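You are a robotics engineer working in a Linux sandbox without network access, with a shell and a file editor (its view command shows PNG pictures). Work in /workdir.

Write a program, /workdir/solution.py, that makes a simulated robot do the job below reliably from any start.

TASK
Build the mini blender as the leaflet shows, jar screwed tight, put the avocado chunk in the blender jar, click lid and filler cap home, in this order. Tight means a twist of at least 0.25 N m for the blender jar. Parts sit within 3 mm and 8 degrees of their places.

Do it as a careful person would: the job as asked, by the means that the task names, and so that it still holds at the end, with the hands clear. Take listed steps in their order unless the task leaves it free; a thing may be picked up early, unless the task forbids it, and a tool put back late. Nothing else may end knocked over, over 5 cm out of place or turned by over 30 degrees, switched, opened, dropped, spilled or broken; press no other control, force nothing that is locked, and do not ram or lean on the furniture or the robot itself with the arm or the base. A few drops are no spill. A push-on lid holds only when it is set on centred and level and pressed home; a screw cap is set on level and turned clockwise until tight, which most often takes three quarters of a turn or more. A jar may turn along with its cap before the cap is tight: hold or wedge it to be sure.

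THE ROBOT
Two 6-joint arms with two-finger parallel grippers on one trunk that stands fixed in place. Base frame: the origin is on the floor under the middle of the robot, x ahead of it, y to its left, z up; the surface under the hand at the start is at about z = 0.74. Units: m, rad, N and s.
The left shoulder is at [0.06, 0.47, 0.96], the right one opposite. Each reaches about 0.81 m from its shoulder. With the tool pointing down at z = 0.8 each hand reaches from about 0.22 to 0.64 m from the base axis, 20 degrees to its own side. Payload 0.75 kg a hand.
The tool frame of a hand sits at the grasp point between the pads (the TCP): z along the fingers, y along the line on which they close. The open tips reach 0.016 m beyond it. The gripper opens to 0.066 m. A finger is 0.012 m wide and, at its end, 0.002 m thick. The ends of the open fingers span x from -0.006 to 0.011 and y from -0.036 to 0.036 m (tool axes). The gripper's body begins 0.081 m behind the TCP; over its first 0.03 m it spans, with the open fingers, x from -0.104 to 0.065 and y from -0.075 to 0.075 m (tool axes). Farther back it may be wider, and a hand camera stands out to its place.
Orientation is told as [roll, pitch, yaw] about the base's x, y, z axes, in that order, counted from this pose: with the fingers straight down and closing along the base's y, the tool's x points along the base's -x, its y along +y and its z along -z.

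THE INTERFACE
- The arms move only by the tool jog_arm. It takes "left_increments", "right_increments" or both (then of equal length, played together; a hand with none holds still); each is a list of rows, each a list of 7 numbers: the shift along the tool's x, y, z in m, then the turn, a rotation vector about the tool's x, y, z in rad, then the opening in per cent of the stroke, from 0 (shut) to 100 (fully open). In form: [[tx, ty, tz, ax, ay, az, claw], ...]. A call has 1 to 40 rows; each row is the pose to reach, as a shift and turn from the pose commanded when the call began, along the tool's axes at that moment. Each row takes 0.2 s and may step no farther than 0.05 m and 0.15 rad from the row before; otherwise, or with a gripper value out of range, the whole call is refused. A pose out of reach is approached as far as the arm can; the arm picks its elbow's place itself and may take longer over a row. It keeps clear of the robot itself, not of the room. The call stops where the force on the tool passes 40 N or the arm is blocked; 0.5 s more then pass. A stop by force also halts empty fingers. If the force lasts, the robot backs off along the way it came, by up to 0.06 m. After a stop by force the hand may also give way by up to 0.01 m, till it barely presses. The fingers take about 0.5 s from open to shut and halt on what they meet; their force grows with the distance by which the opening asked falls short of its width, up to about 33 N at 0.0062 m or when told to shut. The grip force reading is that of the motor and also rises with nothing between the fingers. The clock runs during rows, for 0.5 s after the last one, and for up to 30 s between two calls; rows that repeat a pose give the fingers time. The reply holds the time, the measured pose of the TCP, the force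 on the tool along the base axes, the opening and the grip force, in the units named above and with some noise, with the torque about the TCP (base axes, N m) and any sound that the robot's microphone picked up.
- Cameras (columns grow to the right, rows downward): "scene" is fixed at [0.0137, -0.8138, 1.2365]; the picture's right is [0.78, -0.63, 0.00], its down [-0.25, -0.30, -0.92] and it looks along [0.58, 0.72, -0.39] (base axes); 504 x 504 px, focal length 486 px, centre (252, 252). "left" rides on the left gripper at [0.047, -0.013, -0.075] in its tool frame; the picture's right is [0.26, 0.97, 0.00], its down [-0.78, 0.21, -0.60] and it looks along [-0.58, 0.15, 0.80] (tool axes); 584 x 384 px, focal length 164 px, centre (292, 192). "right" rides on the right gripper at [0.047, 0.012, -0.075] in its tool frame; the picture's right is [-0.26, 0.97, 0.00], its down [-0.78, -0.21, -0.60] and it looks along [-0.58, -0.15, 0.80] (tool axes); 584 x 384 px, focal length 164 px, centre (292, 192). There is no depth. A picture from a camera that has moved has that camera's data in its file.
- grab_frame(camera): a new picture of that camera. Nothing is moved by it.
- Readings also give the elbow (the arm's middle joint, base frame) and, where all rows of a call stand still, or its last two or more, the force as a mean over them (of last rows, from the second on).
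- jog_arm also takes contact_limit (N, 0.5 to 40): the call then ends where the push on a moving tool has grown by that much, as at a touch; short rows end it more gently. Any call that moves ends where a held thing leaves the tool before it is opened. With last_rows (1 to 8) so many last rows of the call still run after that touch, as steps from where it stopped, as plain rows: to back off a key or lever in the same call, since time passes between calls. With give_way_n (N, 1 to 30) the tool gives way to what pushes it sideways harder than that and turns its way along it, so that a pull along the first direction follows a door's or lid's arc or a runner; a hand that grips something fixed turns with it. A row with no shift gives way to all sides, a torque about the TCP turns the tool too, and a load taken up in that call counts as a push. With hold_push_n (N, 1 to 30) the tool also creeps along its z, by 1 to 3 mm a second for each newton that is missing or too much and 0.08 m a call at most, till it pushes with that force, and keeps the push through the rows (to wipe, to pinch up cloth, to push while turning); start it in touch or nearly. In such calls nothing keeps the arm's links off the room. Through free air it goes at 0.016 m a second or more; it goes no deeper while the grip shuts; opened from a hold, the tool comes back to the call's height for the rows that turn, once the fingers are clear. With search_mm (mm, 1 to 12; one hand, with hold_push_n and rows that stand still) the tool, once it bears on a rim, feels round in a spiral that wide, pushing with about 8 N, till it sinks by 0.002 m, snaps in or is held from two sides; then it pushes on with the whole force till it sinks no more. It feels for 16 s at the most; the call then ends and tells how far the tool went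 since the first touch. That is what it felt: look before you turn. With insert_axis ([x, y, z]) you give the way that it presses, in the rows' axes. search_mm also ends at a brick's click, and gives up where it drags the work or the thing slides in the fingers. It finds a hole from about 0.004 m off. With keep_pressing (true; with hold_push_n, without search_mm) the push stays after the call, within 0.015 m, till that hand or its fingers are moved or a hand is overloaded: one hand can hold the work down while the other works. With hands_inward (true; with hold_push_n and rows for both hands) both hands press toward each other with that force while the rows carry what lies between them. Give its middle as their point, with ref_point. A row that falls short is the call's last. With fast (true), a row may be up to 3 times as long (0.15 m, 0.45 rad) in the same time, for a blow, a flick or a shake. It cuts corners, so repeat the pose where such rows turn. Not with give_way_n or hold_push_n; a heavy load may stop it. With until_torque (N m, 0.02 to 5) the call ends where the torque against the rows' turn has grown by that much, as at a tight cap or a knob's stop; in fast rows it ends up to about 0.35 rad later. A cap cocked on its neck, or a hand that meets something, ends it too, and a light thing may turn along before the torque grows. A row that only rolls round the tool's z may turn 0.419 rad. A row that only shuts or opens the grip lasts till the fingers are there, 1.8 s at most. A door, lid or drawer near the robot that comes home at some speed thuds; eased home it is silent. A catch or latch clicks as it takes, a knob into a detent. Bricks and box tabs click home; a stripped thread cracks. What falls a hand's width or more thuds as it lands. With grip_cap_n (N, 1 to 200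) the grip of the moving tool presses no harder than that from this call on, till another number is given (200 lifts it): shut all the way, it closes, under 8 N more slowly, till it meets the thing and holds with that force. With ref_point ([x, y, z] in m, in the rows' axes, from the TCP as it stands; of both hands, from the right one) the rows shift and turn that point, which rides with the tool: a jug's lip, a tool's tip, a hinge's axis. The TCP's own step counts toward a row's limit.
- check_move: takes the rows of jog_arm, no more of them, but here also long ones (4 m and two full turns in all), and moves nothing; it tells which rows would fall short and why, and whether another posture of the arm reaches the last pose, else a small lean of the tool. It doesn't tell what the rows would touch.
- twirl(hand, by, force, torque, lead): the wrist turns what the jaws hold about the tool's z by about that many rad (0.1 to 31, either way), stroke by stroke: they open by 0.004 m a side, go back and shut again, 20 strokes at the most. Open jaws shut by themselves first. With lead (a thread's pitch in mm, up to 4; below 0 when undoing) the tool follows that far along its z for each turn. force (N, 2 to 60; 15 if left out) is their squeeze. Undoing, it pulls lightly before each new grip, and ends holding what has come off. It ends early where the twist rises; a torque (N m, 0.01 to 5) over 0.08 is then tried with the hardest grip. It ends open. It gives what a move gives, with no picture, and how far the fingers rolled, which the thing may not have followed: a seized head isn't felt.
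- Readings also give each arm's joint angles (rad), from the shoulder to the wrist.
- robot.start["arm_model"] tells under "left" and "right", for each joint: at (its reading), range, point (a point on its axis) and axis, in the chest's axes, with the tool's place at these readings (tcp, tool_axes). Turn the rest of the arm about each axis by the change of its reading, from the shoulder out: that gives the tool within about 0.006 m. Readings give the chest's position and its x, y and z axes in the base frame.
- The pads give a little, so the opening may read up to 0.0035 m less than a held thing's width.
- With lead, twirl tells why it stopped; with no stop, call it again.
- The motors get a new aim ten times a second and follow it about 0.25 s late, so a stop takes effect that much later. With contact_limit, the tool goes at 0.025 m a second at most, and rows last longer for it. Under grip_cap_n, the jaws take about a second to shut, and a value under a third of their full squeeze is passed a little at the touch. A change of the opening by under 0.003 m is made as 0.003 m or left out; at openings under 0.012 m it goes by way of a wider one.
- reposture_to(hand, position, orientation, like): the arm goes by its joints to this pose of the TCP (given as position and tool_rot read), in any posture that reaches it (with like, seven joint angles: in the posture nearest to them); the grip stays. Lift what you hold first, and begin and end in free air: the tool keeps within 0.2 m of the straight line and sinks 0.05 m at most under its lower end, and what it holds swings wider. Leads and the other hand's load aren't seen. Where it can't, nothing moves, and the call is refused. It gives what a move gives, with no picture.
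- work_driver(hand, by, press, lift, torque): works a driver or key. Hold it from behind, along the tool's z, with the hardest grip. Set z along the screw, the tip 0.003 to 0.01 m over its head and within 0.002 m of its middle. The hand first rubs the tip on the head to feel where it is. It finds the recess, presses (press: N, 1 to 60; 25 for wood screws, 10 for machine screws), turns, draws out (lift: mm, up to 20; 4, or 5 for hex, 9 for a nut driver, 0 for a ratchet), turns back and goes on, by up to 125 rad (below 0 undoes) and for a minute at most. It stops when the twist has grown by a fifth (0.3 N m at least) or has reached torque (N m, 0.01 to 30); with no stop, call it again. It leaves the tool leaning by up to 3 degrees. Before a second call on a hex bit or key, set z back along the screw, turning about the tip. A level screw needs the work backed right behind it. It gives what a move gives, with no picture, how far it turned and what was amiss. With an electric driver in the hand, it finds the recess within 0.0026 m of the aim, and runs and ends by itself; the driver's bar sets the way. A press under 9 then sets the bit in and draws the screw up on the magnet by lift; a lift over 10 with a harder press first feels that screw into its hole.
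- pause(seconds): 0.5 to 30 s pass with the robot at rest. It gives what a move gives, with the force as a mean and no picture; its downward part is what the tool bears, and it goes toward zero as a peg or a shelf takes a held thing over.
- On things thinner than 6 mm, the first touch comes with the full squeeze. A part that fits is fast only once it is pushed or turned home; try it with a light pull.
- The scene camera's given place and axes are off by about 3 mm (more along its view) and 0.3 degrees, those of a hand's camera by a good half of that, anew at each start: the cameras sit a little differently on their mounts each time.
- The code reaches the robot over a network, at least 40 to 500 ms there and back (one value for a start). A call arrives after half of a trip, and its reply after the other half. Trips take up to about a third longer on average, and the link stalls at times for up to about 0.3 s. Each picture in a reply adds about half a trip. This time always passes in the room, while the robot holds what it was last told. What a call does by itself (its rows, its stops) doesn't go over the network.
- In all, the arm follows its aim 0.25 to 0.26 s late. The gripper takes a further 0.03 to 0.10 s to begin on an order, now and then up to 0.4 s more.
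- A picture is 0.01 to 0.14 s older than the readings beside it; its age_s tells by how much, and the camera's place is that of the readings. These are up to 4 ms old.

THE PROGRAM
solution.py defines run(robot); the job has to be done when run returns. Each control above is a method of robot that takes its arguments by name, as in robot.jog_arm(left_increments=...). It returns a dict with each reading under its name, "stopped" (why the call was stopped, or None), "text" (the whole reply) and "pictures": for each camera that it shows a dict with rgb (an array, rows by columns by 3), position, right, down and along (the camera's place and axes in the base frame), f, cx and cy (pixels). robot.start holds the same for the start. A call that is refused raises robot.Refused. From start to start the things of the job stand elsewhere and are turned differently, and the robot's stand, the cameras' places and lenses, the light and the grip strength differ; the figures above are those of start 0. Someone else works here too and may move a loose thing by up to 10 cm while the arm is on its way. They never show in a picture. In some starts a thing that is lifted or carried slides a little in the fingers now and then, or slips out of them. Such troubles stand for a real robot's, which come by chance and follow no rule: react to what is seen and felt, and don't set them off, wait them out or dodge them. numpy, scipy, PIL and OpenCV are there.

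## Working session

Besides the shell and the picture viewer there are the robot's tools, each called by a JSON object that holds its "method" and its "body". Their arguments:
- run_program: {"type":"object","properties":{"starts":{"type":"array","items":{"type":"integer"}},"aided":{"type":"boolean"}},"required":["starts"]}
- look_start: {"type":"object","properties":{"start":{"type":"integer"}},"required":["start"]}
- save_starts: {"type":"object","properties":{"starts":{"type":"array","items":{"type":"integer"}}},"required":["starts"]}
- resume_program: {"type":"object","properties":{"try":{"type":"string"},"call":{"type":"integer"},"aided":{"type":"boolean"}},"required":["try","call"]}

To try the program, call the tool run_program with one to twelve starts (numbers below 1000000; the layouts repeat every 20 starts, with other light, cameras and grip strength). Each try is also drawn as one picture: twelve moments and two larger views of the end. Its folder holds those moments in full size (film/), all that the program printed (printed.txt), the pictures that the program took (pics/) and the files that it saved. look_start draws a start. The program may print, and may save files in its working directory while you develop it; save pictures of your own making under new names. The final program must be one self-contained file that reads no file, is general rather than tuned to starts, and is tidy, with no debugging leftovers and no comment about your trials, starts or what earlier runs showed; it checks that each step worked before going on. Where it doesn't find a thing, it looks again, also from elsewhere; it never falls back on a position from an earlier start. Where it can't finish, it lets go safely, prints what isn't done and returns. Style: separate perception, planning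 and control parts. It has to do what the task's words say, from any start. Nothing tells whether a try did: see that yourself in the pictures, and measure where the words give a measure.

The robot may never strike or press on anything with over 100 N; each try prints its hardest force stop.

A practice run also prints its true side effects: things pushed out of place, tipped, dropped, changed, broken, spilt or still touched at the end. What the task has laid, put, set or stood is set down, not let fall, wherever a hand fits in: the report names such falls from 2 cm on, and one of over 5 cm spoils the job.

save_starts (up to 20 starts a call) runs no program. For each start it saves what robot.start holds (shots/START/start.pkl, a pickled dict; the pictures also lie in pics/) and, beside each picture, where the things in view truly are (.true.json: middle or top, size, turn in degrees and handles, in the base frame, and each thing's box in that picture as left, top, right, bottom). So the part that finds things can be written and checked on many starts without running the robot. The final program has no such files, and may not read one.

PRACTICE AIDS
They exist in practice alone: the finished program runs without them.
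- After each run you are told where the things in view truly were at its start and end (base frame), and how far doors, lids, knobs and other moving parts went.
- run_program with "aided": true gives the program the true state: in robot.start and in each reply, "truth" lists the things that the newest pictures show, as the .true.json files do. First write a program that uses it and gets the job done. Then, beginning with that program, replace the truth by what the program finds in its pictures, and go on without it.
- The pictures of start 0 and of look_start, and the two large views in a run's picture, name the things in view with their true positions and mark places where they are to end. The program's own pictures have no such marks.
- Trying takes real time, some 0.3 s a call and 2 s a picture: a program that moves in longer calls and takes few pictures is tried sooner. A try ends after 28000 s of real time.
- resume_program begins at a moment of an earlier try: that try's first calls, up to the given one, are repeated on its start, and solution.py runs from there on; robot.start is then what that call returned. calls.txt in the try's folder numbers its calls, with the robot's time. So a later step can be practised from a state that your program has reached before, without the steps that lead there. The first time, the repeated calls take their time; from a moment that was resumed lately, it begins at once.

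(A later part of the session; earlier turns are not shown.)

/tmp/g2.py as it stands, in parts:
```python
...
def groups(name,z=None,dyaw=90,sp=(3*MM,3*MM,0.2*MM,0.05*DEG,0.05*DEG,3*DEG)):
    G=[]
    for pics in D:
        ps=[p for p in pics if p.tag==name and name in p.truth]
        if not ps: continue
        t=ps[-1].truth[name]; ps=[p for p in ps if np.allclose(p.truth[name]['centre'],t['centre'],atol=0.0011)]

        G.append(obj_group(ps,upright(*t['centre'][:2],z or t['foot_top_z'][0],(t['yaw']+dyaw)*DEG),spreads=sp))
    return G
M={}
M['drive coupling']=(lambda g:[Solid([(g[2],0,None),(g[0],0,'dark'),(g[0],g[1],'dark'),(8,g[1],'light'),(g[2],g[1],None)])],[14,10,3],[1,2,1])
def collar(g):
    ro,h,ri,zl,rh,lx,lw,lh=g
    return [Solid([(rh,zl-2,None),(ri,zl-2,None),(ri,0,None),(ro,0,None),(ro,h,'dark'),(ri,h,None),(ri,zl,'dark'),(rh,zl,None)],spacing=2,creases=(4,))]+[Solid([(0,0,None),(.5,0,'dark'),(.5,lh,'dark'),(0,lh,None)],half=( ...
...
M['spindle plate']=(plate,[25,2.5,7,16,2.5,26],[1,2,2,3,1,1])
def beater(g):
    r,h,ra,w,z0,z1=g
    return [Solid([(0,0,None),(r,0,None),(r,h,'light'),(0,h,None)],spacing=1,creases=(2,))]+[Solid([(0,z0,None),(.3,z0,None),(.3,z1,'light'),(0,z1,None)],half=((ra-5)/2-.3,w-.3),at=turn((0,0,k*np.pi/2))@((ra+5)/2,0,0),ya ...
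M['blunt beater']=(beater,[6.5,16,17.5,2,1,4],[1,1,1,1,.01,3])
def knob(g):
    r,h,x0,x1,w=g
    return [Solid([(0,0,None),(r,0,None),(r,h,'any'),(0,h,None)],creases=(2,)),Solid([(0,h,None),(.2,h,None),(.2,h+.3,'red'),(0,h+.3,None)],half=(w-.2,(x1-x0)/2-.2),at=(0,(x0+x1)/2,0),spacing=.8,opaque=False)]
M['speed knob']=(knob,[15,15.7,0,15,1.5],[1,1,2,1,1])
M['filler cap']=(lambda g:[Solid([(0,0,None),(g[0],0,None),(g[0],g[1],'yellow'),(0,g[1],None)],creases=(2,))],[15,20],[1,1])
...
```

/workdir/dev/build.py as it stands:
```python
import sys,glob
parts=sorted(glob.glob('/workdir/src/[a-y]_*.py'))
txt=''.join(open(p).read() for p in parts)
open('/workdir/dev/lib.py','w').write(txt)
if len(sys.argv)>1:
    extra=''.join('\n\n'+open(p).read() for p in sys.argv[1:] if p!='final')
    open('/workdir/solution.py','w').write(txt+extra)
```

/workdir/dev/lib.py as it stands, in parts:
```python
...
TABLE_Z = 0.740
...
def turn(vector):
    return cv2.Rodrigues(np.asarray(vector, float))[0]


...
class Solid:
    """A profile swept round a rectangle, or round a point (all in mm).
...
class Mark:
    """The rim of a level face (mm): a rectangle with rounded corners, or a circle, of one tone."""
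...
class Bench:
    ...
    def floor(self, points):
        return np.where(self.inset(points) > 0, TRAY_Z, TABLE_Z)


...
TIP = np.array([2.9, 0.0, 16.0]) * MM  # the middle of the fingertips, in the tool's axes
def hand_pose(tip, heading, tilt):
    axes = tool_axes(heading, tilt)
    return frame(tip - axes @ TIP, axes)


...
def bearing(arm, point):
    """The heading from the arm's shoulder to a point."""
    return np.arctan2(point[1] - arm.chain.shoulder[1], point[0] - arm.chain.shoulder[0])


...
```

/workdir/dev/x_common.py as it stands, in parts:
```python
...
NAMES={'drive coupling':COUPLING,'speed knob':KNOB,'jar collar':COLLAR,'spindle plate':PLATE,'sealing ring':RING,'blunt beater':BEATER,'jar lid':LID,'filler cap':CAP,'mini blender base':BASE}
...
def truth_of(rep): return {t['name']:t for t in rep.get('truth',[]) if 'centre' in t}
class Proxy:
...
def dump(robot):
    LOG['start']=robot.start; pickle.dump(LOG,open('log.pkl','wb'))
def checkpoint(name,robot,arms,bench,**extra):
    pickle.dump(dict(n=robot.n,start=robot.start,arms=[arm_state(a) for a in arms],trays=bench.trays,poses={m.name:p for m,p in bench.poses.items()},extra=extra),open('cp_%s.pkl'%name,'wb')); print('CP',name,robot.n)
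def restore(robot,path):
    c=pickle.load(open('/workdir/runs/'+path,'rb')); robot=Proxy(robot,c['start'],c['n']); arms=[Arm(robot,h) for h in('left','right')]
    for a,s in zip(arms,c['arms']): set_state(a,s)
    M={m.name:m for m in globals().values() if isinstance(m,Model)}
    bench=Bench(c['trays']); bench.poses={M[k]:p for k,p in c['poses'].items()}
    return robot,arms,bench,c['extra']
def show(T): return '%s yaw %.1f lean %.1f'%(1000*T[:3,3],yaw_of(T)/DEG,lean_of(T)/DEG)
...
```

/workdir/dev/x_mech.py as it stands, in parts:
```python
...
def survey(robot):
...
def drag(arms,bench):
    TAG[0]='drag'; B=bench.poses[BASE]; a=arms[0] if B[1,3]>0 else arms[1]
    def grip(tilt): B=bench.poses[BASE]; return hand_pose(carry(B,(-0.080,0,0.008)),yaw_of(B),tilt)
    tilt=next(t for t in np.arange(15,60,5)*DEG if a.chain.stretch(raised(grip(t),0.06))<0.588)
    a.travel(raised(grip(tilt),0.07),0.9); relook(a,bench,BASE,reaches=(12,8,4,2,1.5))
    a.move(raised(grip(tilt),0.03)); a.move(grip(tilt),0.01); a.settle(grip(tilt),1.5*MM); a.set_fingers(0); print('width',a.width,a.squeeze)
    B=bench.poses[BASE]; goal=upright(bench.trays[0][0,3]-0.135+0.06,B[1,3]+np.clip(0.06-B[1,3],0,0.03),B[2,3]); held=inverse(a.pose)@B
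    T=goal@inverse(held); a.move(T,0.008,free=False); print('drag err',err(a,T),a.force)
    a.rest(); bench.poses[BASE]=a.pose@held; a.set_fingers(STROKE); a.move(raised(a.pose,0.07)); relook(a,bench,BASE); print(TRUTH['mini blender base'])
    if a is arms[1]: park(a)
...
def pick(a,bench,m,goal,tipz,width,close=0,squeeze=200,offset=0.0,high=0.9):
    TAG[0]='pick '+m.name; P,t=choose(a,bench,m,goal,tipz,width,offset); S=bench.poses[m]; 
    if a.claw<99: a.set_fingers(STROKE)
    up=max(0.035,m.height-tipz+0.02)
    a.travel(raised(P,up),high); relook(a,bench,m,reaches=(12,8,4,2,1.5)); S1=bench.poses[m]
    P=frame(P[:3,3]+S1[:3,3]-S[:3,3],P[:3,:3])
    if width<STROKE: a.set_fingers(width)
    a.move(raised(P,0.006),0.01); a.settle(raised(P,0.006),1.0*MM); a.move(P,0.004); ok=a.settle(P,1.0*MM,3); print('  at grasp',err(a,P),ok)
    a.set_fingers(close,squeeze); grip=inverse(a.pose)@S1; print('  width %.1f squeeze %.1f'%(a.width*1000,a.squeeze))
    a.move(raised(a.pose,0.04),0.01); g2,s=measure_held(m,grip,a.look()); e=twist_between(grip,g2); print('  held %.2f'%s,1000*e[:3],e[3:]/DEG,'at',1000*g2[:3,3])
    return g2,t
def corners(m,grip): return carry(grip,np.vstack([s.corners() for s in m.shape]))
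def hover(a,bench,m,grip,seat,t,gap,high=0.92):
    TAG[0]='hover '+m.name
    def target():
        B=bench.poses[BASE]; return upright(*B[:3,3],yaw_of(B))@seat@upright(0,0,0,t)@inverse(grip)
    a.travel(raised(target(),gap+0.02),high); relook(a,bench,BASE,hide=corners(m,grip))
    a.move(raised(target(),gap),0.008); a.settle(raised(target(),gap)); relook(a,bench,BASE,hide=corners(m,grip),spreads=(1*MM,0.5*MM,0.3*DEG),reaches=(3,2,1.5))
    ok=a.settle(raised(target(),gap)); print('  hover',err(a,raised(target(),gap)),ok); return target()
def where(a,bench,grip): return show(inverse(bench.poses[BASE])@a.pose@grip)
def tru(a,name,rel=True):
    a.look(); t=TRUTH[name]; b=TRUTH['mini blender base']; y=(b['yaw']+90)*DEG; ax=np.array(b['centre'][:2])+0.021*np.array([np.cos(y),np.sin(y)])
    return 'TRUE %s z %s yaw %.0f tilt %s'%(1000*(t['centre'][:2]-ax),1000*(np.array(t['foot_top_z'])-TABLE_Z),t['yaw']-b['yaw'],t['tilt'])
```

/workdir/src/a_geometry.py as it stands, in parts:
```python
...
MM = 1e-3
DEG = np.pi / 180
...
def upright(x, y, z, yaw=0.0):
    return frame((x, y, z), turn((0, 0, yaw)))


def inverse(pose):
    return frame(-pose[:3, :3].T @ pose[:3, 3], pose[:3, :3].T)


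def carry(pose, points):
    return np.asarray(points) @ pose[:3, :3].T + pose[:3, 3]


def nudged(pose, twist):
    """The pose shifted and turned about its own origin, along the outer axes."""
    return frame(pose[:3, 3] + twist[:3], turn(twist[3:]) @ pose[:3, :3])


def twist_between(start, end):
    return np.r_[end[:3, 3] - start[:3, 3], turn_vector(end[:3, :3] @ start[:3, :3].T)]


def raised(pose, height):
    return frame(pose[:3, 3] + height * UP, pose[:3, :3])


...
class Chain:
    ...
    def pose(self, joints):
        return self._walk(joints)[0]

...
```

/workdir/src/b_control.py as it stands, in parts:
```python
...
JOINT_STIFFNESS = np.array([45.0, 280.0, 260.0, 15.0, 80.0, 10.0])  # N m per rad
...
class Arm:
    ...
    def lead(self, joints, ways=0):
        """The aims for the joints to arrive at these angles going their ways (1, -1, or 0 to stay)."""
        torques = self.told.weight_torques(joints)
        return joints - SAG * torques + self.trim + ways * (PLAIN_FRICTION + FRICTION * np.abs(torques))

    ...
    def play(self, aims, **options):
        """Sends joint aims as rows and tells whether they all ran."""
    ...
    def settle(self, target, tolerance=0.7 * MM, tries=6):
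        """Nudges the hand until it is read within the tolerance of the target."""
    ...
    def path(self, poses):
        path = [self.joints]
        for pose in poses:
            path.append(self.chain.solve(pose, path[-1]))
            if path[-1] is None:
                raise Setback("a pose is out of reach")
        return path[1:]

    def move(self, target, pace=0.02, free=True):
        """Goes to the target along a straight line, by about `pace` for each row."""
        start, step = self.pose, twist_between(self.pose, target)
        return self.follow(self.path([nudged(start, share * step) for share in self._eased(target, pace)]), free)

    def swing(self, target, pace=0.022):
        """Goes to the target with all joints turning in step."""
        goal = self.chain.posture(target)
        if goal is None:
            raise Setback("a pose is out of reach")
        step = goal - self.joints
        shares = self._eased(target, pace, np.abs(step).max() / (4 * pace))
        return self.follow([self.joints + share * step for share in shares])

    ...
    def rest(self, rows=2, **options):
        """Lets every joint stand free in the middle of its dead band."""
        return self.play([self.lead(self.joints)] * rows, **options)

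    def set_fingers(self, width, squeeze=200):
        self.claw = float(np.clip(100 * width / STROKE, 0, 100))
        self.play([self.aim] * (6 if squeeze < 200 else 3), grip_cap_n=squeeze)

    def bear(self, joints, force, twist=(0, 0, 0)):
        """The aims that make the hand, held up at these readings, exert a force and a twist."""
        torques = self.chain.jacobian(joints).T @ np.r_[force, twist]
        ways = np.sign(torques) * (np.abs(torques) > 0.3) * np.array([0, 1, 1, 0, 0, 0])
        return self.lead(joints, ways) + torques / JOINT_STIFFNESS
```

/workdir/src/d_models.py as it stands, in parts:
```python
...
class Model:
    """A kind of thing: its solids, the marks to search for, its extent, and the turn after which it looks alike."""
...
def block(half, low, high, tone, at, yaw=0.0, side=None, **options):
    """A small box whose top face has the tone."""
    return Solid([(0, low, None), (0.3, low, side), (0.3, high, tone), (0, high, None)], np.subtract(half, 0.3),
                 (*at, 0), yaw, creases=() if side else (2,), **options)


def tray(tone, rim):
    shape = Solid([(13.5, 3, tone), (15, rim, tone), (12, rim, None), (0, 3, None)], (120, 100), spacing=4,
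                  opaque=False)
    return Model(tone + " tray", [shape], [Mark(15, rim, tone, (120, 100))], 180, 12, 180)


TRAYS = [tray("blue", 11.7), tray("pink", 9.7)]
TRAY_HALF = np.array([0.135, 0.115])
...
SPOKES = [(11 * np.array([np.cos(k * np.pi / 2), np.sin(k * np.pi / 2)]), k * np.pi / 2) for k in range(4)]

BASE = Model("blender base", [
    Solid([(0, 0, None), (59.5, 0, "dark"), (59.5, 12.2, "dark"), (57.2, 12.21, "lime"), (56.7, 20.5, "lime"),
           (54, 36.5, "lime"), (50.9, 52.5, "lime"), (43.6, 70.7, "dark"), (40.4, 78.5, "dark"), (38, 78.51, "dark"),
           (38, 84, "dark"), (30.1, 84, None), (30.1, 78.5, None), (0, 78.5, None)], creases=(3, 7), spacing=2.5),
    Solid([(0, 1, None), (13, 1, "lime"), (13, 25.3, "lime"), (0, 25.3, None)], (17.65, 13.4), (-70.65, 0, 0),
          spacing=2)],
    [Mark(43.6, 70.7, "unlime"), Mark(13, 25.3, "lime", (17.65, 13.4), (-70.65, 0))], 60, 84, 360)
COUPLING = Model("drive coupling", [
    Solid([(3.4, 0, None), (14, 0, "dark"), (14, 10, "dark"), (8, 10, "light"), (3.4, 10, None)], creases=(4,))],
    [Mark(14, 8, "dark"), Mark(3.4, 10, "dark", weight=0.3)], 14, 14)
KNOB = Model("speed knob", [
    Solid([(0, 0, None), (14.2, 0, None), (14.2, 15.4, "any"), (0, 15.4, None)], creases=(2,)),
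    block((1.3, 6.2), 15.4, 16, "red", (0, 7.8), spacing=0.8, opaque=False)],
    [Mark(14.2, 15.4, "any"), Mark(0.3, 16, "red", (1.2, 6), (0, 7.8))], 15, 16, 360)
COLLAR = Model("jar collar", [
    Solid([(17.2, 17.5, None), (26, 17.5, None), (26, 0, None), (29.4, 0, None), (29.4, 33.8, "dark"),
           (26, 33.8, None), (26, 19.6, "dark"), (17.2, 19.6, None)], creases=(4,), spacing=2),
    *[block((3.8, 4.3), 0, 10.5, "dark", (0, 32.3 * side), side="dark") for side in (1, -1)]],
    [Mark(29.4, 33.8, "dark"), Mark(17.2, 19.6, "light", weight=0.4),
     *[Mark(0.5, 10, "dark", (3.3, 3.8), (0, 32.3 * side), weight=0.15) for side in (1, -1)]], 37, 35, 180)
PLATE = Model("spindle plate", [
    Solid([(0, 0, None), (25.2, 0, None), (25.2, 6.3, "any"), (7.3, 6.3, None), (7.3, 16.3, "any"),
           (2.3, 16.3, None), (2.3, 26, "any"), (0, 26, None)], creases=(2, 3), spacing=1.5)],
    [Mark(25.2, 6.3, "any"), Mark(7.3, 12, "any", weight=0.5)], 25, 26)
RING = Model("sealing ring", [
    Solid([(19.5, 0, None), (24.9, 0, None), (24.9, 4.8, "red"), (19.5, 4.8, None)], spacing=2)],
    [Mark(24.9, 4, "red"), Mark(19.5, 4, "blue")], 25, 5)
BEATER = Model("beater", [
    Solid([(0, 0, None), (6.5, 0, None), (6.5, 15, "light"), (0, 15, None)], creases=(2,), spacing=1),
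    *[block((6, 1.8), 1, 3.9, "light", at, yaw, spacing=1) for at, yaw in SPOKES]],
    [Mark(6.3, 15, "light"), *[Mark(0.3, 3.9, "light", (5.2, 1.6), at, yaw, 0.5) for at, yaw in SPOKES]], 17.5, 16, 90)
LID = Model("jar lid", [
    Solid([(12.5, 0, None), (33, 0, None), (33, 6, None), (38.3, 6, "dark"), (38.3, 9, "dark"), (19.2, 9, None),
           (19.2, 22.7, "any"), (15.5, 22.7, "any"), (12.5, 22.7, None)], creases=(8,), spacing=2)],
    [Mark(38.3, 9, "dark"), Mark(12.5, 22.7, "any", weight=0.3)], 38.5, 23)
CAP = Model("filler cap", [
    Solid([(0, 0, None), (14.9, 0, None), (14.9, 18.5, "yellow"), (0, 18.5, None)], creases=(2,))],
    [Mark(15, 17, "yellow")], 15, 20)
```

View /tmp/a.png

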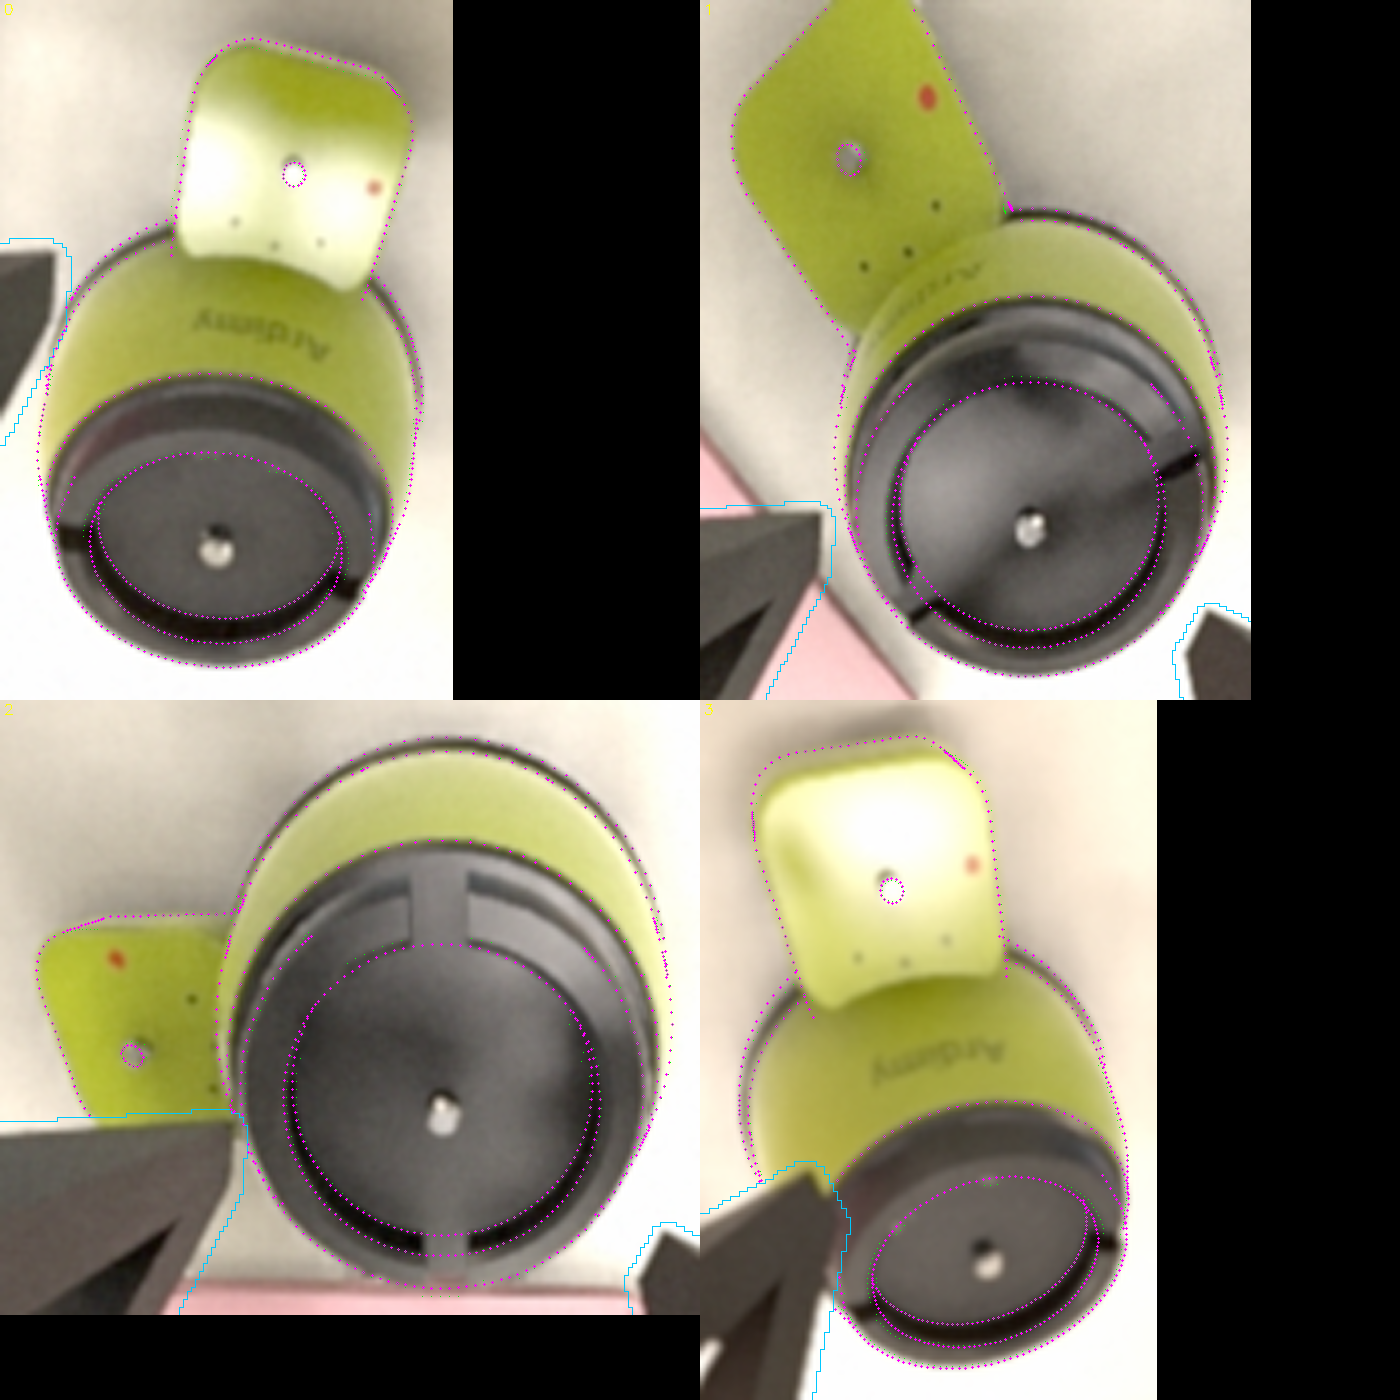

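```bash
cd /workdir; python3 - <<'E'
s=open('src/d_models.py').read()
s=s.replace('TRAYS = [tray("blue", 11.7), tray("pink", 9.7)]','TRAYS = [tray("blue", 13.0), tray("pink", 11.0)]').replace("Solid([(13.5, 3, tone), (15, rim, tone), (12, rim, None), (0, 3, None)]","Solid([(13.5, 4, tone), (15, rim, tone), (12, rim, None), (0, 4, None)]")
open('src/d_models.py','w').write(s)
E
python3 dev/build.py; rm dev/cal010b.pkl; sed -i 's/^ims=.*//' /tmp/g.py; python3 /tmp/g.py
python3 - <<'E'
s=open('/tmp/g2.py').read()
a=s.index("M['drive coupling']"); b=s.index("def collar")
s=s[:a]+'''def coupling(g):
    r,h,rh,t0,t1,tw,th=g
    return [Solid([(rh,0,None),(r,0,'dark'),(r,h,'dark'),(5,h,'light'),(rh,h,None)],creases=(4,))]+[block(((t1-t0)/2,tw),h,th,'dark',turn((0,0,k*np.pi/3))[:2,:2]@(0,(t0+t1)/2),k*np.pi/3+np.pi/2,side='dark') for k in range(6)]
M['drive coupling']=(coupling,[14,10,3.4,7,14,1.5,14],[1,1,1,.01,1,.5,.01])
'''+s[b:]
a=s.index("def beater"); b=s.index("M['speed knob']")
s=s[:a]+'''def beater(g):
    r,h,ra,w,z1=g
    return [Solid([(0,0,None),(r,0,None),(r,h,'light'),(0,h,None)],spacing=1,creases=(2,))]+[block(((ra-5)/2,w),1,z1,'light',turn((0,0,k*np.pi/2))[:2,:2]@((ra+5)/2,0),k*np.pi/2,spacing=1) for k in range(4)]
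M['blunt beater']=(beater,[6.5,15.5,17,2,4],[1,1,1,1,3])
def knob(g):
    r,h,x0,x1,w=g
    return [Solid([(0,0,None),(r,0,None),(r,h,'any'),(0,h,None)],creases=(2,)),block((w,(x1-x0)/2),h,h+.3,'red',(0,(x0+x1)/2),spacing=.8,opaque=False)]
'''+s[b:]
s=s.replace("[15,15.7,0,15,1.5]","[14,15.7,1.5,14,1.3]").replace("z or t['foot_top_z'][0]","TRAY_Z if t['foot_top_z'][0]>.742 else TABLE_Z")
open('/tmp/g2.py','w').write(s)
E
python3 /tmp/g2.py 'drive coupling' 'jar collar' 'sealing ring' 'spindle plate' 'blunt beater' 'speed knob' 'filler cap' 'jar lid' | cut -c1-170 | awk '/^med/{l=$0;next} /^sd/{print l;next} {print substr($0,1,22)}'
```

```text
[ 59.69  11.77  57.32  56.84  54.07  50.99  43.64  70.76  41.    72.    37.89  83.66  32.    30.32  81.99  73.05 101.51  26.5   13.39  25.22  79.01  33.86]
[-1.33 -0.33 -0.11] -0.332653345547887 0.7637811534790067
[-1.45 -1.2  -0.56] -0.3272353976045947 0.75310708253325
[-0.09 -0.22 -0.42] -0.12547630900093146 0.7855147729648402
[-0.17 -0.06 -0.47] -0.12479235023520605 0.752620724698407
[-0.07  0.05 -0.18] -0.02940857872772577 0.7996296257227578
[ 0.3   0.18 -0.62] 0.016557487807655643 0.754414589255417
med 0.338 sup 0.76 [13.91 11.84  3.44  7.   13.7   1.98 14.  ]
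[-0.05  0.35  0.07] -0
[ 0.03 -0.45  0.02] 0.
[-0.21 -0.01  0.  ] -2
med 0.341 sup 0.72 [29.51 34.64 26.48 20.65 17.27 36.73  3.77 11.62]
[-0.11 -0.08  0.04] -0
[-0.12 -0.27  0.01] -0
[-0.04 -0.23  0.09] -0
med 0.174 sup 1.00 [24.93  6.26 19.45]
[-0.24 -0.44 -0.02] 0.
[-0.07 -0.06  0.08] 0.
[-0.14  0.04 -0.01] 5.
med 0.379 sup 0.90 [25.37  7.73  7.41 16.63  2.16 27.36]
[ 0.75 -0.54  0.06] 0.
[ 0.23 -0.24  0.14] 0.
[ 0.06 -0.21 -0.03] 0.
med 0.302 sup 0.75 [ 6.8  15.01 16.71  1.82  4.38]
[ 0.77 -0.15 -0.02] -0
[-0.01  0.2   0.  ] -0
[-0.04 -0.13  0.02] -0
med 0.301 sup 0.94 [13.58 17.43  1.2  13.58  1.58]
[ 1.58 -0.04 -0.01] 0.
[-0.04 -0.17  0.04] 0.
[ 0.05 -0.15  0.03] -0
med 0.316 sup 0.92 [14.91 18.84]
[-2.97 -0.26 -0.08] -0
[-1.25  0.02 -0.04] -0
[ 0.   -0.37  0.08] -0
med 0.525 sup 0.76 [38.27  9.61 19.13 23.16 12.48]
[-2.85 -1.39  0.02] -0
[-1.27 -0.32  0.05] -0
[ 0.08 -0.41 -0.01] -0
```

```bash
cd /workdir; sed -i 's/^TRAY_Z = .*/TRAY_Z = 0.7445/' src/a_geometry.py; python3 - <<'E'
s=open('src/d_models.py').read()
s=s[:s.index('BASE = Model')]+'''BASE = Model("blender base", [
    Solid([(0, 0, None), (59.7, 0, "dark"), (59.7, 11.6, "dark"), (57.3, 11.61, "lime"), (56.8, 20, "lime"),
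           (54.1, 36, "lime"), (51, 52, "lime"), (43.6, 70.4, "dark"), (41, 72, "dark"), (37.9, 72.01, "dark"),
           (37.9, 83.3, "dark"), (32, 83.3, "light"), (30.3, 81.6, None), (30.3, 72.6, "light"), (0, 72.6, None)],
          creases=(3, 7, 12, 13), spacing=2.5),
    Solid([(0, 1, None), (13.4, 1, "lime"), (13.4, 24.9, "lime"), (0, 24.9, None)], (17.35, 13.1), (-70.75, 0, 0),
          spacing=2)],
    [Mark(43.6, 70.4, "unlime"), Mark(13.4, 24.9, "lime", (17.35, 13.1), (-70.75, 0))], 60, 84, 360)
COUPLING = Model("drive coupling", [
    Solid([(3.45, 0, None), (14, 0, "dark"), (14, 11, "dark"), (8, 11, "light"), (3.45, 11, None)], creases=(4,))],
    [Mark(14, 9, "dark"), Mark(3.45, 11, "dark", weight=0.3)], 14, 14)
KNOB = Model("speed knob", [
    Solid([(0, 0, None), (13.65, 0, None), (13.65, 16.3, "any"), (0, 16.3, None)], creases=(2,)),
    block((1.55, 6.2), 16.3, 16.6, "red", (0, 7.4), spacing=0.8, opaque=False)],
    [Mark(13.65, 16.3, "any"), Mark(0.3, 16.6, "red", (1.25, 5.9), (0, 7.4))], 15, 16, 360)
COLLAR = Model("jar collar", [
    Solid([(17.25, 18, None), (26.4, 18, None), (26.4, 0, None), (29.5, 0, None), (29.5, 34.3, "dark"),
           (26.4, 34.3, None), (26.4, 20.2, "dark"), (17.25, 20.2, None)], creases=(4,), spacing=2),
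    *[block((3.8, 4.4), 0, 11, "dark", (0, 32.35 * side), side="dark") for side in (1, -1)]],
    [Mark(29.5, 34.3, "dark"), Mark(17.25, 20.2, "light", weight=0.4),
     *[Mark(0.5, 11, "dark", (3.3, 3.9), (0, 32.35 * side), weight=0.15) for side in (1, -1)]], 37, 35, 180)
PLATE = Model("spindle plate", [
    Solid([(0, 0, None), (25.3, 0, None), (25.3, 7, "any"), (7.4, 7, None), (7.4, 16, "any"),
           (2.3, 16, None), (2.3, 26.5, "any"), (0, 26.5, None)], creases=(2, 3), spacing=1.5)],
    [Mark(25.3, 7, "any"), Mark(7.4, 12, "any", weight=0.5)], 25, 26)
RING = Model("sealing ring", [
    Solid([(19.45, 0, None), (24.95, 0, None), (24.95, 5.5, "red"), (19.45, 5.5, None)], spacing=2)],
    [Mark(24.95, 5, "red"), Mark(19.45, 5, "blue")], 25, 5)
BEATER = Model("beater", [
    Solid([(0, 0, None), (6.8, 0, None), (6.8, 15, "light"), (0, 15, None)], creases=(2,), spacing=1),
    *[block((5.85, 1.8), 1, 4.3, "light", at, yaw, spacing=1) for at, yaw in SPOKES]],
    [Mark(6.6, 15, "light"), *[Mark(0.3, 4.3, "light", (5.2, 1.6), at, yaw, 0.5) for at, yaw in SPOKES]], 17.5, 16, 90)
LID = Model("jar lid", [
    Solid([(12.5, 0, None), (33, 0, None), (33, 6, None), (38.3, 6, "dark"), (38.3, 9.2, "dark"), (19.15, 9.2, None),
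           (19.15, 22.8, "any"), (15.5, 22.8, "any"), (12.5, 22.8, None)], creases=(8,), spacing=2)],
    [Mark(38.3, 9.2, "dark"), Mark(12.5, 22.8, "any", weight=0.3)], 38.5, 23)
CAP = Model("filler cap", [
    Solid([(0, 0, None), (14.9, 0, None), (14.9, 18.6, "yellow"), (0, 18.6, None)], creases=(2,))],
    [Mark(15, 17, "yellow")], 15, 20)
'''
open('src/d_models.py','w').write(s)
s=open('src/b_control.py').read()
s=s.replace('''    def swing(self''','''    def haul(self, target, stride=0.015):
        """Goes to the target against friction, leaning into it by as much as the joints trail."""
        start, step = self.pose, twist_between(self.pose, target)
        count = int(np.linalg.norm(step[:3]) / stride) + 1
        strain = np.zeros(6)
        for joints in self.path([nudged(start, min((k + 1) / count, 1) * step) for k in range(count + 2)]):
            last, aim = self.aim, self.lead(joints) + strain
            if not self.play([last + (aim - last) * share for share in (0.33, 0.67, 1)]):
                return
            strain = np.clip(strain + 0.6 * (joints - self.joints), -6 / JOINT_STIFFNESS, 6 / JOINT_STIFFNESS)

    def swing(self''')
open('src/b_control.py','w').write(s)
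s=open('dev/x_mech.py').read()
s=s.replace("a.move(T,0.008,free=False)","a.haul(T)")
s+='''
def descend(a,bench,grip,T,name,zs,forces=(),every=1):
    TAG[0]='press '+name
    for k,z in enumerate(zs):
        a.move(raised(T,z*MM),0.003,free=False); print(' z',z,where(a,bench,grip)[:20],'F%.0f'%a.force[2],tru(a,name) if k%every==0 else '')
        if a.force[2]>12: break
    for f in forces:
        a.play([a.bear(a.joints,(0,0,-f))]*3); print(' f',f,where(a,bench,grip)[:20],'F%.0f'%a.force[2],tru(a,name))
def letgo(a,name,width):
    a.rest(); a.set_fingers(width); a.move(raised(a.pose,0.035),0.01); print(' free',tru(a,name))
def thumb(a,bench,name,point,width,forces,tilt=5):
    TAG[0]='thumb '+name; B=bench.poses[BASE]; a.set_fingers(width); P=hand_pose(carry(B,point),bearing(a,B[:3,3]),tilt*DEG); a.move(raised(P,0.008)); a.settle(raised(P,0.008)); a.move(raised(P,-0.001),0.003,free=False)
    for f in forces:
        a.play([a.bear(a.joints,(0,0,-f))]*3); print(' t',f,1000*carry(inverse(B)@a.pose,TIP),'F%.0f'%a.force[2],tru(a,name))
    a.rest(); a.move(raised(a.pose,0.03))
'''
open('dev/x_mech.py','w').write(s)
E
cat > dev/x3.py <<'E'
def run(robot):
    robot=Proxy(robot)
    try:
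        arms,bench=survey(robot); checkpoint('survey',robot,arms,bench)
        drag(arms,bench); checkpoint('drag',robot,arms,bench); a=arms[0]
        for m,n,seat,tipz,width,gap,zs,fs in [(COUPLING,'drive coupling',upright(0,0,0.072),3,0.05,0.016,(12,9,7,5),(10,20,30)),(KNOB,'speed knob',upright(-0.079,0,0.025),4,0.05,0.015,(11,8,6,4),(10,20,30)),
              (COLLAR,'jar collar',upright(0,0,0.072),16,0.066,0.018,(13,10,7,4,1),(10,20)),(PLATE,'spindle plate',upright(0,0,0.088),8.5,0.04,0.024,(18,14,10,6,3,0,-3),(10,))]:
            grip,t=pick(a,bench,m,bench.poses[BASE]@seat,tipz*MM,width)
            T=hover(a,bench,m,grip,seat,t,gap); checkpoint('hover_'+n.split()[1],robot,arms,bench,grip=grip,T=T)
            descend(a,bench,grip,T,n,zs,fs); bench.poses[m]=a.pose@grip; letgo(a,n,a.width+0.012)
            if m in(COUPLING,KNOB): thumb(a,bench,n,seat[:3,3]+(0,0,m.height),0.012,(15,25,35))
            checkpoint(n.split()[1],robot,arms,bench)
    finally: dump(robot)
E
python3 dev/build.py dev/x_common.py dev/x_mech.py dev/x3.py
```

```text
(no output)
```

{"method": "run_program", "body": {"starts": [0], "aided": true}}

```text
start 0: the program ran to its end; ended at 407 s after 262 calls; force stops 2, the hardest at 46 N; side effects: none; picture: runs/015_start0/film.png
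truly, at the start (base frame, m): jar collar middle [0.45, 0.147, 0.762], turned -30.0 degrees; spindle plate middle [0.545, 0.252, 0.758], turned -70.0 degrees; sealing ring middle [0.537, 0.145, 0.748], turned -90.0 degrees; drive coupling middle [0.37, 0.137, 0.751], turned -90.0 degrees; speed knob middle [0.456, 0.352, 0.748], turned -93.0 degrees; blunt beater middle [0.516, 0.349, 0.748], turned -112.0 degrees; blender jar middle [0.491, -0.255, 0.799], turned -91.0 degrees; avocado chunk middle [0.357, -0.167, 0.757], turned 114.0 degrees; blender jar top [0.491, -0.27, 0.759], turned 89.0 degrees; jar lid middle [0.396, -0.274, 0.755], turned -91.0 degrees; filler cap middle [0.316, -0.283, 0.754], turned -91.0 degrees; pink drying tray middle [0.416, -0.224, 0.746], turned -91.0 degrees; blue drying tray middle [0.455, 0.197, 0.747], turned -90.0 degrees; mini blender base middle [0.495, -0.028, 0.782], turned -90.0 degrees; yellow t-shirt middle [0.671, 0.233, 0.772], its own corners (two of the hem, then the upper outer ends) [[0.751, 0.237, 0.741], [0.679, 0.229, 0.741], [0.623, 0.331, 0.741], [0.727, 0.156, 0.741]], the middle of its top edge [0.588, 0.256, 0.746], 21% lying open
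truly, at the end (base frame, m): jar collar middle [0.373, 0.004, 0.829], turned -90.0 degrees; spindle plate middle [0.373, 0.003, 0.84], turned -106.0 degrees; sealing ring middle [0.537, 0.145, 0.748], turned -90.0 degrees; speed knob middle [0.451, 0.421, 0.748], turned -85.0 degrees; blender jar middle [0.491, -0.255, 0.799], turned -91.0 degrees; avocado chunk middle [0.357, -0.167, 0.757], turned 114.0 degrees; blender jar top [0.491, -0.27, 0.759], turned 89.0 degrees; jar lid middle [0.396, -0.274, 0.755], turned -91.0 degrees; filler cap middle [0.316, -0.283, 0.754], turned -91.0 degrees; mini blender base middle [0.353, 0.004, 0.782], turned -90.0 degrees; blue drying tray middle [0.455, 0.197, 0.747], turned -90.0 degrees; pink drying tray middle [0.416, -0.224, 0.746], turned -91.0 degrees; hair towel middle [0.652, -0.511, 0.761], its own corners [[0.728, -0.435, 0.743], [0.66, -0.492, 0.743], [0.513, -0.457, 0.778], [0.616, -0.634, 0.746]], 28% lying open; yellow t-shirt middle [0.671, 0.233, 0.772], its own corners (two of the hem, then the upper outer ends) [[0.751, 0.237, 0.741], [0.679, 0.229, 0.741], [0.623, 0.331, 0.741], [0.727, 0.156, 0.741]], the middle of its top edge [0.588, 0.256, 0.746], 21% lying open; brush cushion middle [0.533, -0.747, 0.746], turned -5.0 degrees
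E [ 77. 417.] z [ 0. 16.] yaw 5 tilt 0
 t 15 [-83.1   5.7  28. ] F12 TRUE [ 77. 417.] z [ 0. 16.] yaw 5 tilt 0
 t 25 [-82.8   5.5  27.8] F32 TRUE [ 77. 417.] z [ 0. 16.] yaw 5 tilt 0
  [171] stopped: stopped in row 3 (left hand): the force on the tool passed its limit at 46 N (the readings are from after the stop); the commanded pose is now the mea
 t 35 [-83.    5.7  28.2] F40 TRUE [ 77. 417.] z [ 0. 16.] yaw 5 tilt 0
CP knob 174
grasp jar collar merit 9.8 heading -10 tilt 0 turn 0
  see jar collar 0.79 [ 0.3  0.2 -0.1] -0.5 lean 0.2
  at grasp [0.6 0.6 0.2] [-0.1 -0.   0.2] True
  width 58.1 squeeze 33.2
  held 0.78 [-0.2  0.1 -1.2] [-0.4 -0.3 -0.4] at [ 3.5  0.2 31.1]
  see blender base 0.79 [-2.   0.3  0.7] -0.4 lean 0.2
  see blender base 0.78 [-0.  -0.3  0.2] -0.2 lean 0.3
  hover [-0.2 -0.2 -0.1] [-0.1 -0.1  0.1] True
CP hover_collar 197
 z 13 [-0.9  0.1 82.7] yaw F0 TRUE [-1.  0.] z [ 83. 118.] yaw 0 tilt 0
 z 10 [-0.9  0.2 82. ] yaw F-2 TRUE [-1.  1.] z [ 82. 117.] yaw 0 tilt 0
 z 7 [-0.6  0.8 81.1] yaw F-1 TRUE [-1.  1.] z [ 81. 117.] yaw 0 tilt 0
 z 4 [-0.3  0.7 73.9] yaw F2 TRUE [-1.  1.] z [ 74. 109.] yaw 0 tilt 0
 z 1 [ 0.3 -0.8 71.8] yaw F1 TRUE [0. 0.] z [ 72. 107.] yaw 0 tilt 0
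 f 10 [ 0.6 -0.6 71.7] yaw F14 TRUE [0. 0.] z [ 72. 107.] yaw 0 tilt 0
 f 20 [ 0.7 -0.8 71.5] yaw F28 TRUE [0. 0.] z [ 72. 107.] yaw 0 tilt 0
 free TRUE [-1.  0.] z [ 72. 107.] yaw 0 tilt 0
CP collar 215
grasp spindle plate merit 1.9 heading -24 tilt 0 turn 345
  see spindle plate 0.94 [ 0.5 -0.3  0.6] -0.0 lean 0.0
  at grasp [ 1.2 -0.1  0.4] [-0.  -0.3 -0.1] False
  width 13.4 squeeze 33.2
  held 0.92 [0.1 0.5 0.1] [ 0.3 -0.2  0. ] at [ 3.3 -0.  24.1]
  see blender base 0.74 [0.1 0.  0.1] 0.1 lean 0.4
  see blender base 0.71 [-0.  -0.  -0.1] -0.1 lean 0.4
  hover [-0.5 -0.2  0.5] [-0.1  0.1 -0.2] True
CP hover_plate 242
 z 18 [ -1.   -0.6 103.1]  F1 TRUE [-2.  1.] z [104. 130.] yaw -16 tilt 1
 z 14 [ -1.1  -0.1 100.7]  F-2 TRUE [-1.  1.] z [102. 128.] yaw -15 tilt 0
 z 10 [ 0.1  0.2 94.3] yaw F1 TRUE [-1.  1.] z [ 95. 122.] yaw -16 tilt 1
 z 6 [ 0.2 -2.1 91.1] yaw F0 TRUE [-1. -1.] z [ 92. 118.] yaw -16 tilt 0
 z 3 [-0.  -1.1 89.6] yaw F-1 TRUE [-1.  0.] z [ 90. 117.] yaw -16 tilt 1
 z 0 [-0.9 -0.6 87.2] yaw F-1 TRUE [-2.  0.] z [ 88. 114.] yaw -16 tilt 0
 z -3 [-0.7 -0.9 86. ] yaw F6 TRUE [-2.  0.] z [ 87. 113.] yaw -16 tilt 0
 f 10 [-0.7 -0.9 85.6] yaw F16 TRUE [-2.  0.] z [ 87. 113.] yaw -16 tilt 0
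 free TRUE [-1. -1.] z [ 87. 113.] yaw -16 tilt 0
CP plate 262
```

```bash
cd /workdir; cut -c1-150 runs/015_start0/printed.txt | head -n -22
```

```text
cal 0.91 16 [ 1.2 -1.5] [ 1.3 -0.5  3.6]
CP survey 37
  see blender base 0.83 [-1.5 -1.6 -0.6] -0.3 lean 0.3
width 0.0538 33.0
drag err [-10.1   3.8  -0.7] [-0.1  0.2  0.8] [ 3.5  3.9 -0.4]
  see blender base 0.79 [ 2.7 -2.   1.2] -1.4 lean 0.2
{'name': 'mini blender base', 'centre': [0.353, 0.004, 0.782], 'size': [0.12, 0.162, 0.084], 'yaw': -90.0, 'tilt': 0, 'foot_top_z': [0.74, 0.824]}
CP drag 61
grasp drive coupling merit 9.9 heading -32 tilt 0 turn 330
  see drive coupling 0.99 [0.4 0.2 0.1] -0.0 lean 0.0
  at grasp [-0.6 -0.6  0.3] [-0.   0.2 -0.1] True
  width 22.6 squeeze 32.2
  held 0.66 [-1.4 -0.8  1.4] [-0.1  0.4 -0. ] at [ 2.2  0.5 20.7]
  see blender base 0.75 [0.6 1.7 1.4] 0.2 lean 0.2
  see blender base 0.70 [-0.1 -0.   0.3] -0.1 lean 0.3
  hover [0.2 0.2 0.2] [ 0.  -0.1  0.1] True
CP hover_coupling 77
 z 12 [ 0.1 -0.2 84.2] yaw F2 TRUE [-1.  1.] z [ 86. 101.] yaw -31 tilt 1
 z 9 [-0.4  0.4 78.8] yaw F2 TRUE [-2.  2.] z [81. 96.] yaw -31 tilt 0
 z 7 [ 0.7 -1.1 80.1] yaw F-2 TRUE [-1.  1.] z [83. 97.] yaw -31 tilt 1
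 z 5 [ 1.1 -1.3 77.4] yaw F3 TRUE [0. 0.] z [80. 94.] yaw -31 tilt 1
 f 10 [ 1.  -1.2 75.1] yaw F12 TRUE [0. 0.] z [78. 92.] yaw -31 tilt 1
 f 20 [ 1.1 -1.1 73.7] yaw F21 TRUE [0. 0.] z [76. 91.] yaw -31 tilt 1
  [90] heard: snap
 f 30 [ 1.3 -1.  69. ] yaw F27 TRUE [0. 0.] z [72. 86.] yaw -31 tilt 0
 free TRUE [0. 0.] z [72. 86.] yaw -31 tilt 0
 t 15 [ 0.4 -1.  87. ] F20 TRUE [0. 0.] z [72. 86.] yaw -31 tilt 0
 t 25 [ 0.6 -1.1 86.4] F29 TRUE [0. 0.] z [72. 86.] yaw -31 tilt 0
  [108] stopped: stopped in row 3 (left hand): the force on the tool passed its limit at 42 N (the readings are from after the stop); the commanded po
 t 35 [ 0.2 -1.  86.7] F39 TRUE [0. 0.] z [72. 86.] yaw -31 tilt 0
CP coupling 111
grasp speed knob merit 9.7 heading -62 tilt 0 turn 0
  see speed knob 0.00 [0. 0. 0.] 0.0 lean 0.0
  at grasp [0.2 0.1 0. ] [-0.1 -0.1 -0.1] True
  width 0.0 squeeze 25.0
  held 0.00 [0. 0. 0.] [0. 0. 0.] at [ 2.3  0.4 20. ]
  see blender base 0.71 [ 1.6  0.  -0.9] 0.7 lean 0.1
  see blender base 0.75 [-0.1 -0.  -0.1] -0.1 lean 0.1
  hover [-0.1  0.2  0.3] [0.2 0.2 0.1] True
CP hover_knob 139
 z 11 [-79.7   0.7  35.2]  F1 TRUE [ 77. 417.] z [ 0. 16.] yaw 5 tilt 0
 z 8 [-78.6  -0.8  32.8]  F0 TRUE [ 77. 417.] z [ 0. 16.] yaw 5 tilt 0
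 z 6 [-78.8  -1.2  31.6]  F6 TRUE [ 77. 417.] z [ 0. 16.] yaw 5 tilt 0
 z 4 [-78.7  -1.2  31.6]  F11 TRUE [ 77. 417.] z [ 0. 16.] yaw 5 tilt 0
 f 10 [-78.7  -1.2  31.8]  F17 TRUE [ 77. 417.] z [ 0. 16.] yaw 5 tilt 0
 f 20 [-78.7  -1.2  31.9]  F27 TRUE [ 77. 417.] z [ 0. 16.] yaw 5 tilt 0
 f 30 [-78.3  -1.1  31.6]  F36 TRUE [ 77. 417.] z [ 0. 16.] yaw 5 tilt 0
 free TRUE [ 77. 417.] z [ 0. 16.] yaw 5 tilt 0
 t 15 [-83.1   5.7  28. ] F12 TRUE [ 77. 417.] z [ 0. 16.] yaw 5 tilt 0
 t 25 [-82.8   5.5  27.8] F32 TRUE [ 77. 417.] z [ 0. 16.] yaw 5 tilt 0
  [171] stopped: stopped in row 3 (left hand): the force on the tool passed its limit at 46 N (the readings are from after the stop); the commanded po
 t 35 [-83.    5.7  28.2] F40 TRUE [ 77. 417.] z [ 0. 16.] yaw 5 tilt 0
CP knob 174
grasp jar collar merit 9.8 heading -10 tilt 0 turn 0
  see jar collar 0.79 [ 0.3  0.2 -0.1] -0.5 lean 0.2
  at grasp [0.6 0.6 0.2] [-0.1 -0.   0.2] True
  width 58.1 squeeze 33.2
  held 0.78 [-0.2  0.1 -1.2] [-0.4 -0.3 -0.4] at [ 3.5  0.2 31.1]
  see blender base 0.79 [-2.   0.3  0.7] -0.4 lean 0.2
  see blender base 0.78 [-0.  -0.3  0.2] -0.2 lean 0.3
  hover [-0.2 -0.2 -0.1] [-0.1 -0.1  0.1] True
CP hover_collar 197
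 z 13 [-0.9  0.1 82.7] yaw F0 TRUE [-1.  0.] z [ 83. 118.] yaw 0 tilt 0
 z 10 [-0.9  0.2 82. ] yaw F-2 TRUE [-1.  1.] z [ 82. 117.] yaw 0 tilt 0
 z 7 [-0.6  0.8 81.1] yaw F-1 TRUE [-1.  1.] z [ 81. 117.] yaw 0 tilt 0
 z 4 [-0.3  0.7 73.9] yaw F2 TRUE [-1.  1.] z [ 74. 109.] yaw 0 tilt 0
 z 1 [ 0.3 -0.8 71.8] yaw F1 TRUE [0. 0.] z [ 72. 107.] yaw 0 tilt 0
 f 10 [ 0.6 -0.6 71.7] yaw F14 TRUE [0. 0.] z [ 72. 107.] yaw 0 tilt 0
```

```bash
cd /workdir; python3 - <<'E'
s=open('dev/x_mech.py').read()
s=s.replace("    return g2,t\n","    if offset==0: grip[:3,3]-=np.array([0,grip[1,3],0])*(close==0)\n    return grip,t\n")
s=s.replace("1000*(np.array(t['foot_top_z'])-TABLE_Z)","np.rint(1000*(np.array(t['foot_top_z'])-TABLE_Z))").replace("show(inverse(bench.poses[BASE])@a.pose@grip)","'%-20s'%(1000*(inverse(bench.poses[BASE])@a.pose@grip)[:3,3])")
s+='''
def from_truth(bench,n):
    t=TRUTH[n]; shift=bench.trays[0][:2,3]-TRUTH['blue drying tray']['centre'][:2]; bench.poses[NAMES[n]]=upright(*(shift+t['centre'][:2]),bench.floor(t['centre']),(t['yaw']+90)*DEG)
'''
open('dev/x_mech.py','w').write(s)
E
cat > dev/x3.py <<'E'
def run(robot):
    robot,arms,bench,ex=restore(robot,'015_start0/cp_plate.pkl'); a=arms[0]; TRUTH.update(truth_of(robot.start)); TRUTH['speed knob']=dict(centre=[0.451,0.421,0.748],yaw=-85); from_truth(bench,'speed knob')
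    try:
        for m,n,seat,tipz,width,close,gap,zs,fs in [(KNOB,'speed knob',upright(-0.079,0,0.025),4,0.05,0,0.015,(11,8,5),(10,20,28)),
              (RING,'sealing ring',upright(0,0,0.094),0.8,0.024,0.0335,0.022,(16,12,8,4,1),(5,)),(BEATER,'blunt beater',upright(0,0,0.103),6,0.04,0,0.016,(12,9,6,3),(10,20,28))]:
            grip,t=pick(a,bench,m,bench.poses[BASE]@seat,tipz*MM,width,close)
            T=hover(a,bench,m,grip,seat,t,gap); checkpoint('hover_'+n.split()[1],robot,arms,bench,grip=grip,T=T)
            descend(a,bench,grip,T,n,zs,fs); bench.poses[m]=a.pose@grip; letgo(a,n,a.width+0.012 if close==0 else 0.024)
            checkpoint(n.split()[1],robot,arms,bench)
    finally: dump(robot)
E
python3 dev/build.py dev/x_common.py dev/x_mech.py dev/x3.py
```

```text
(no output)
```

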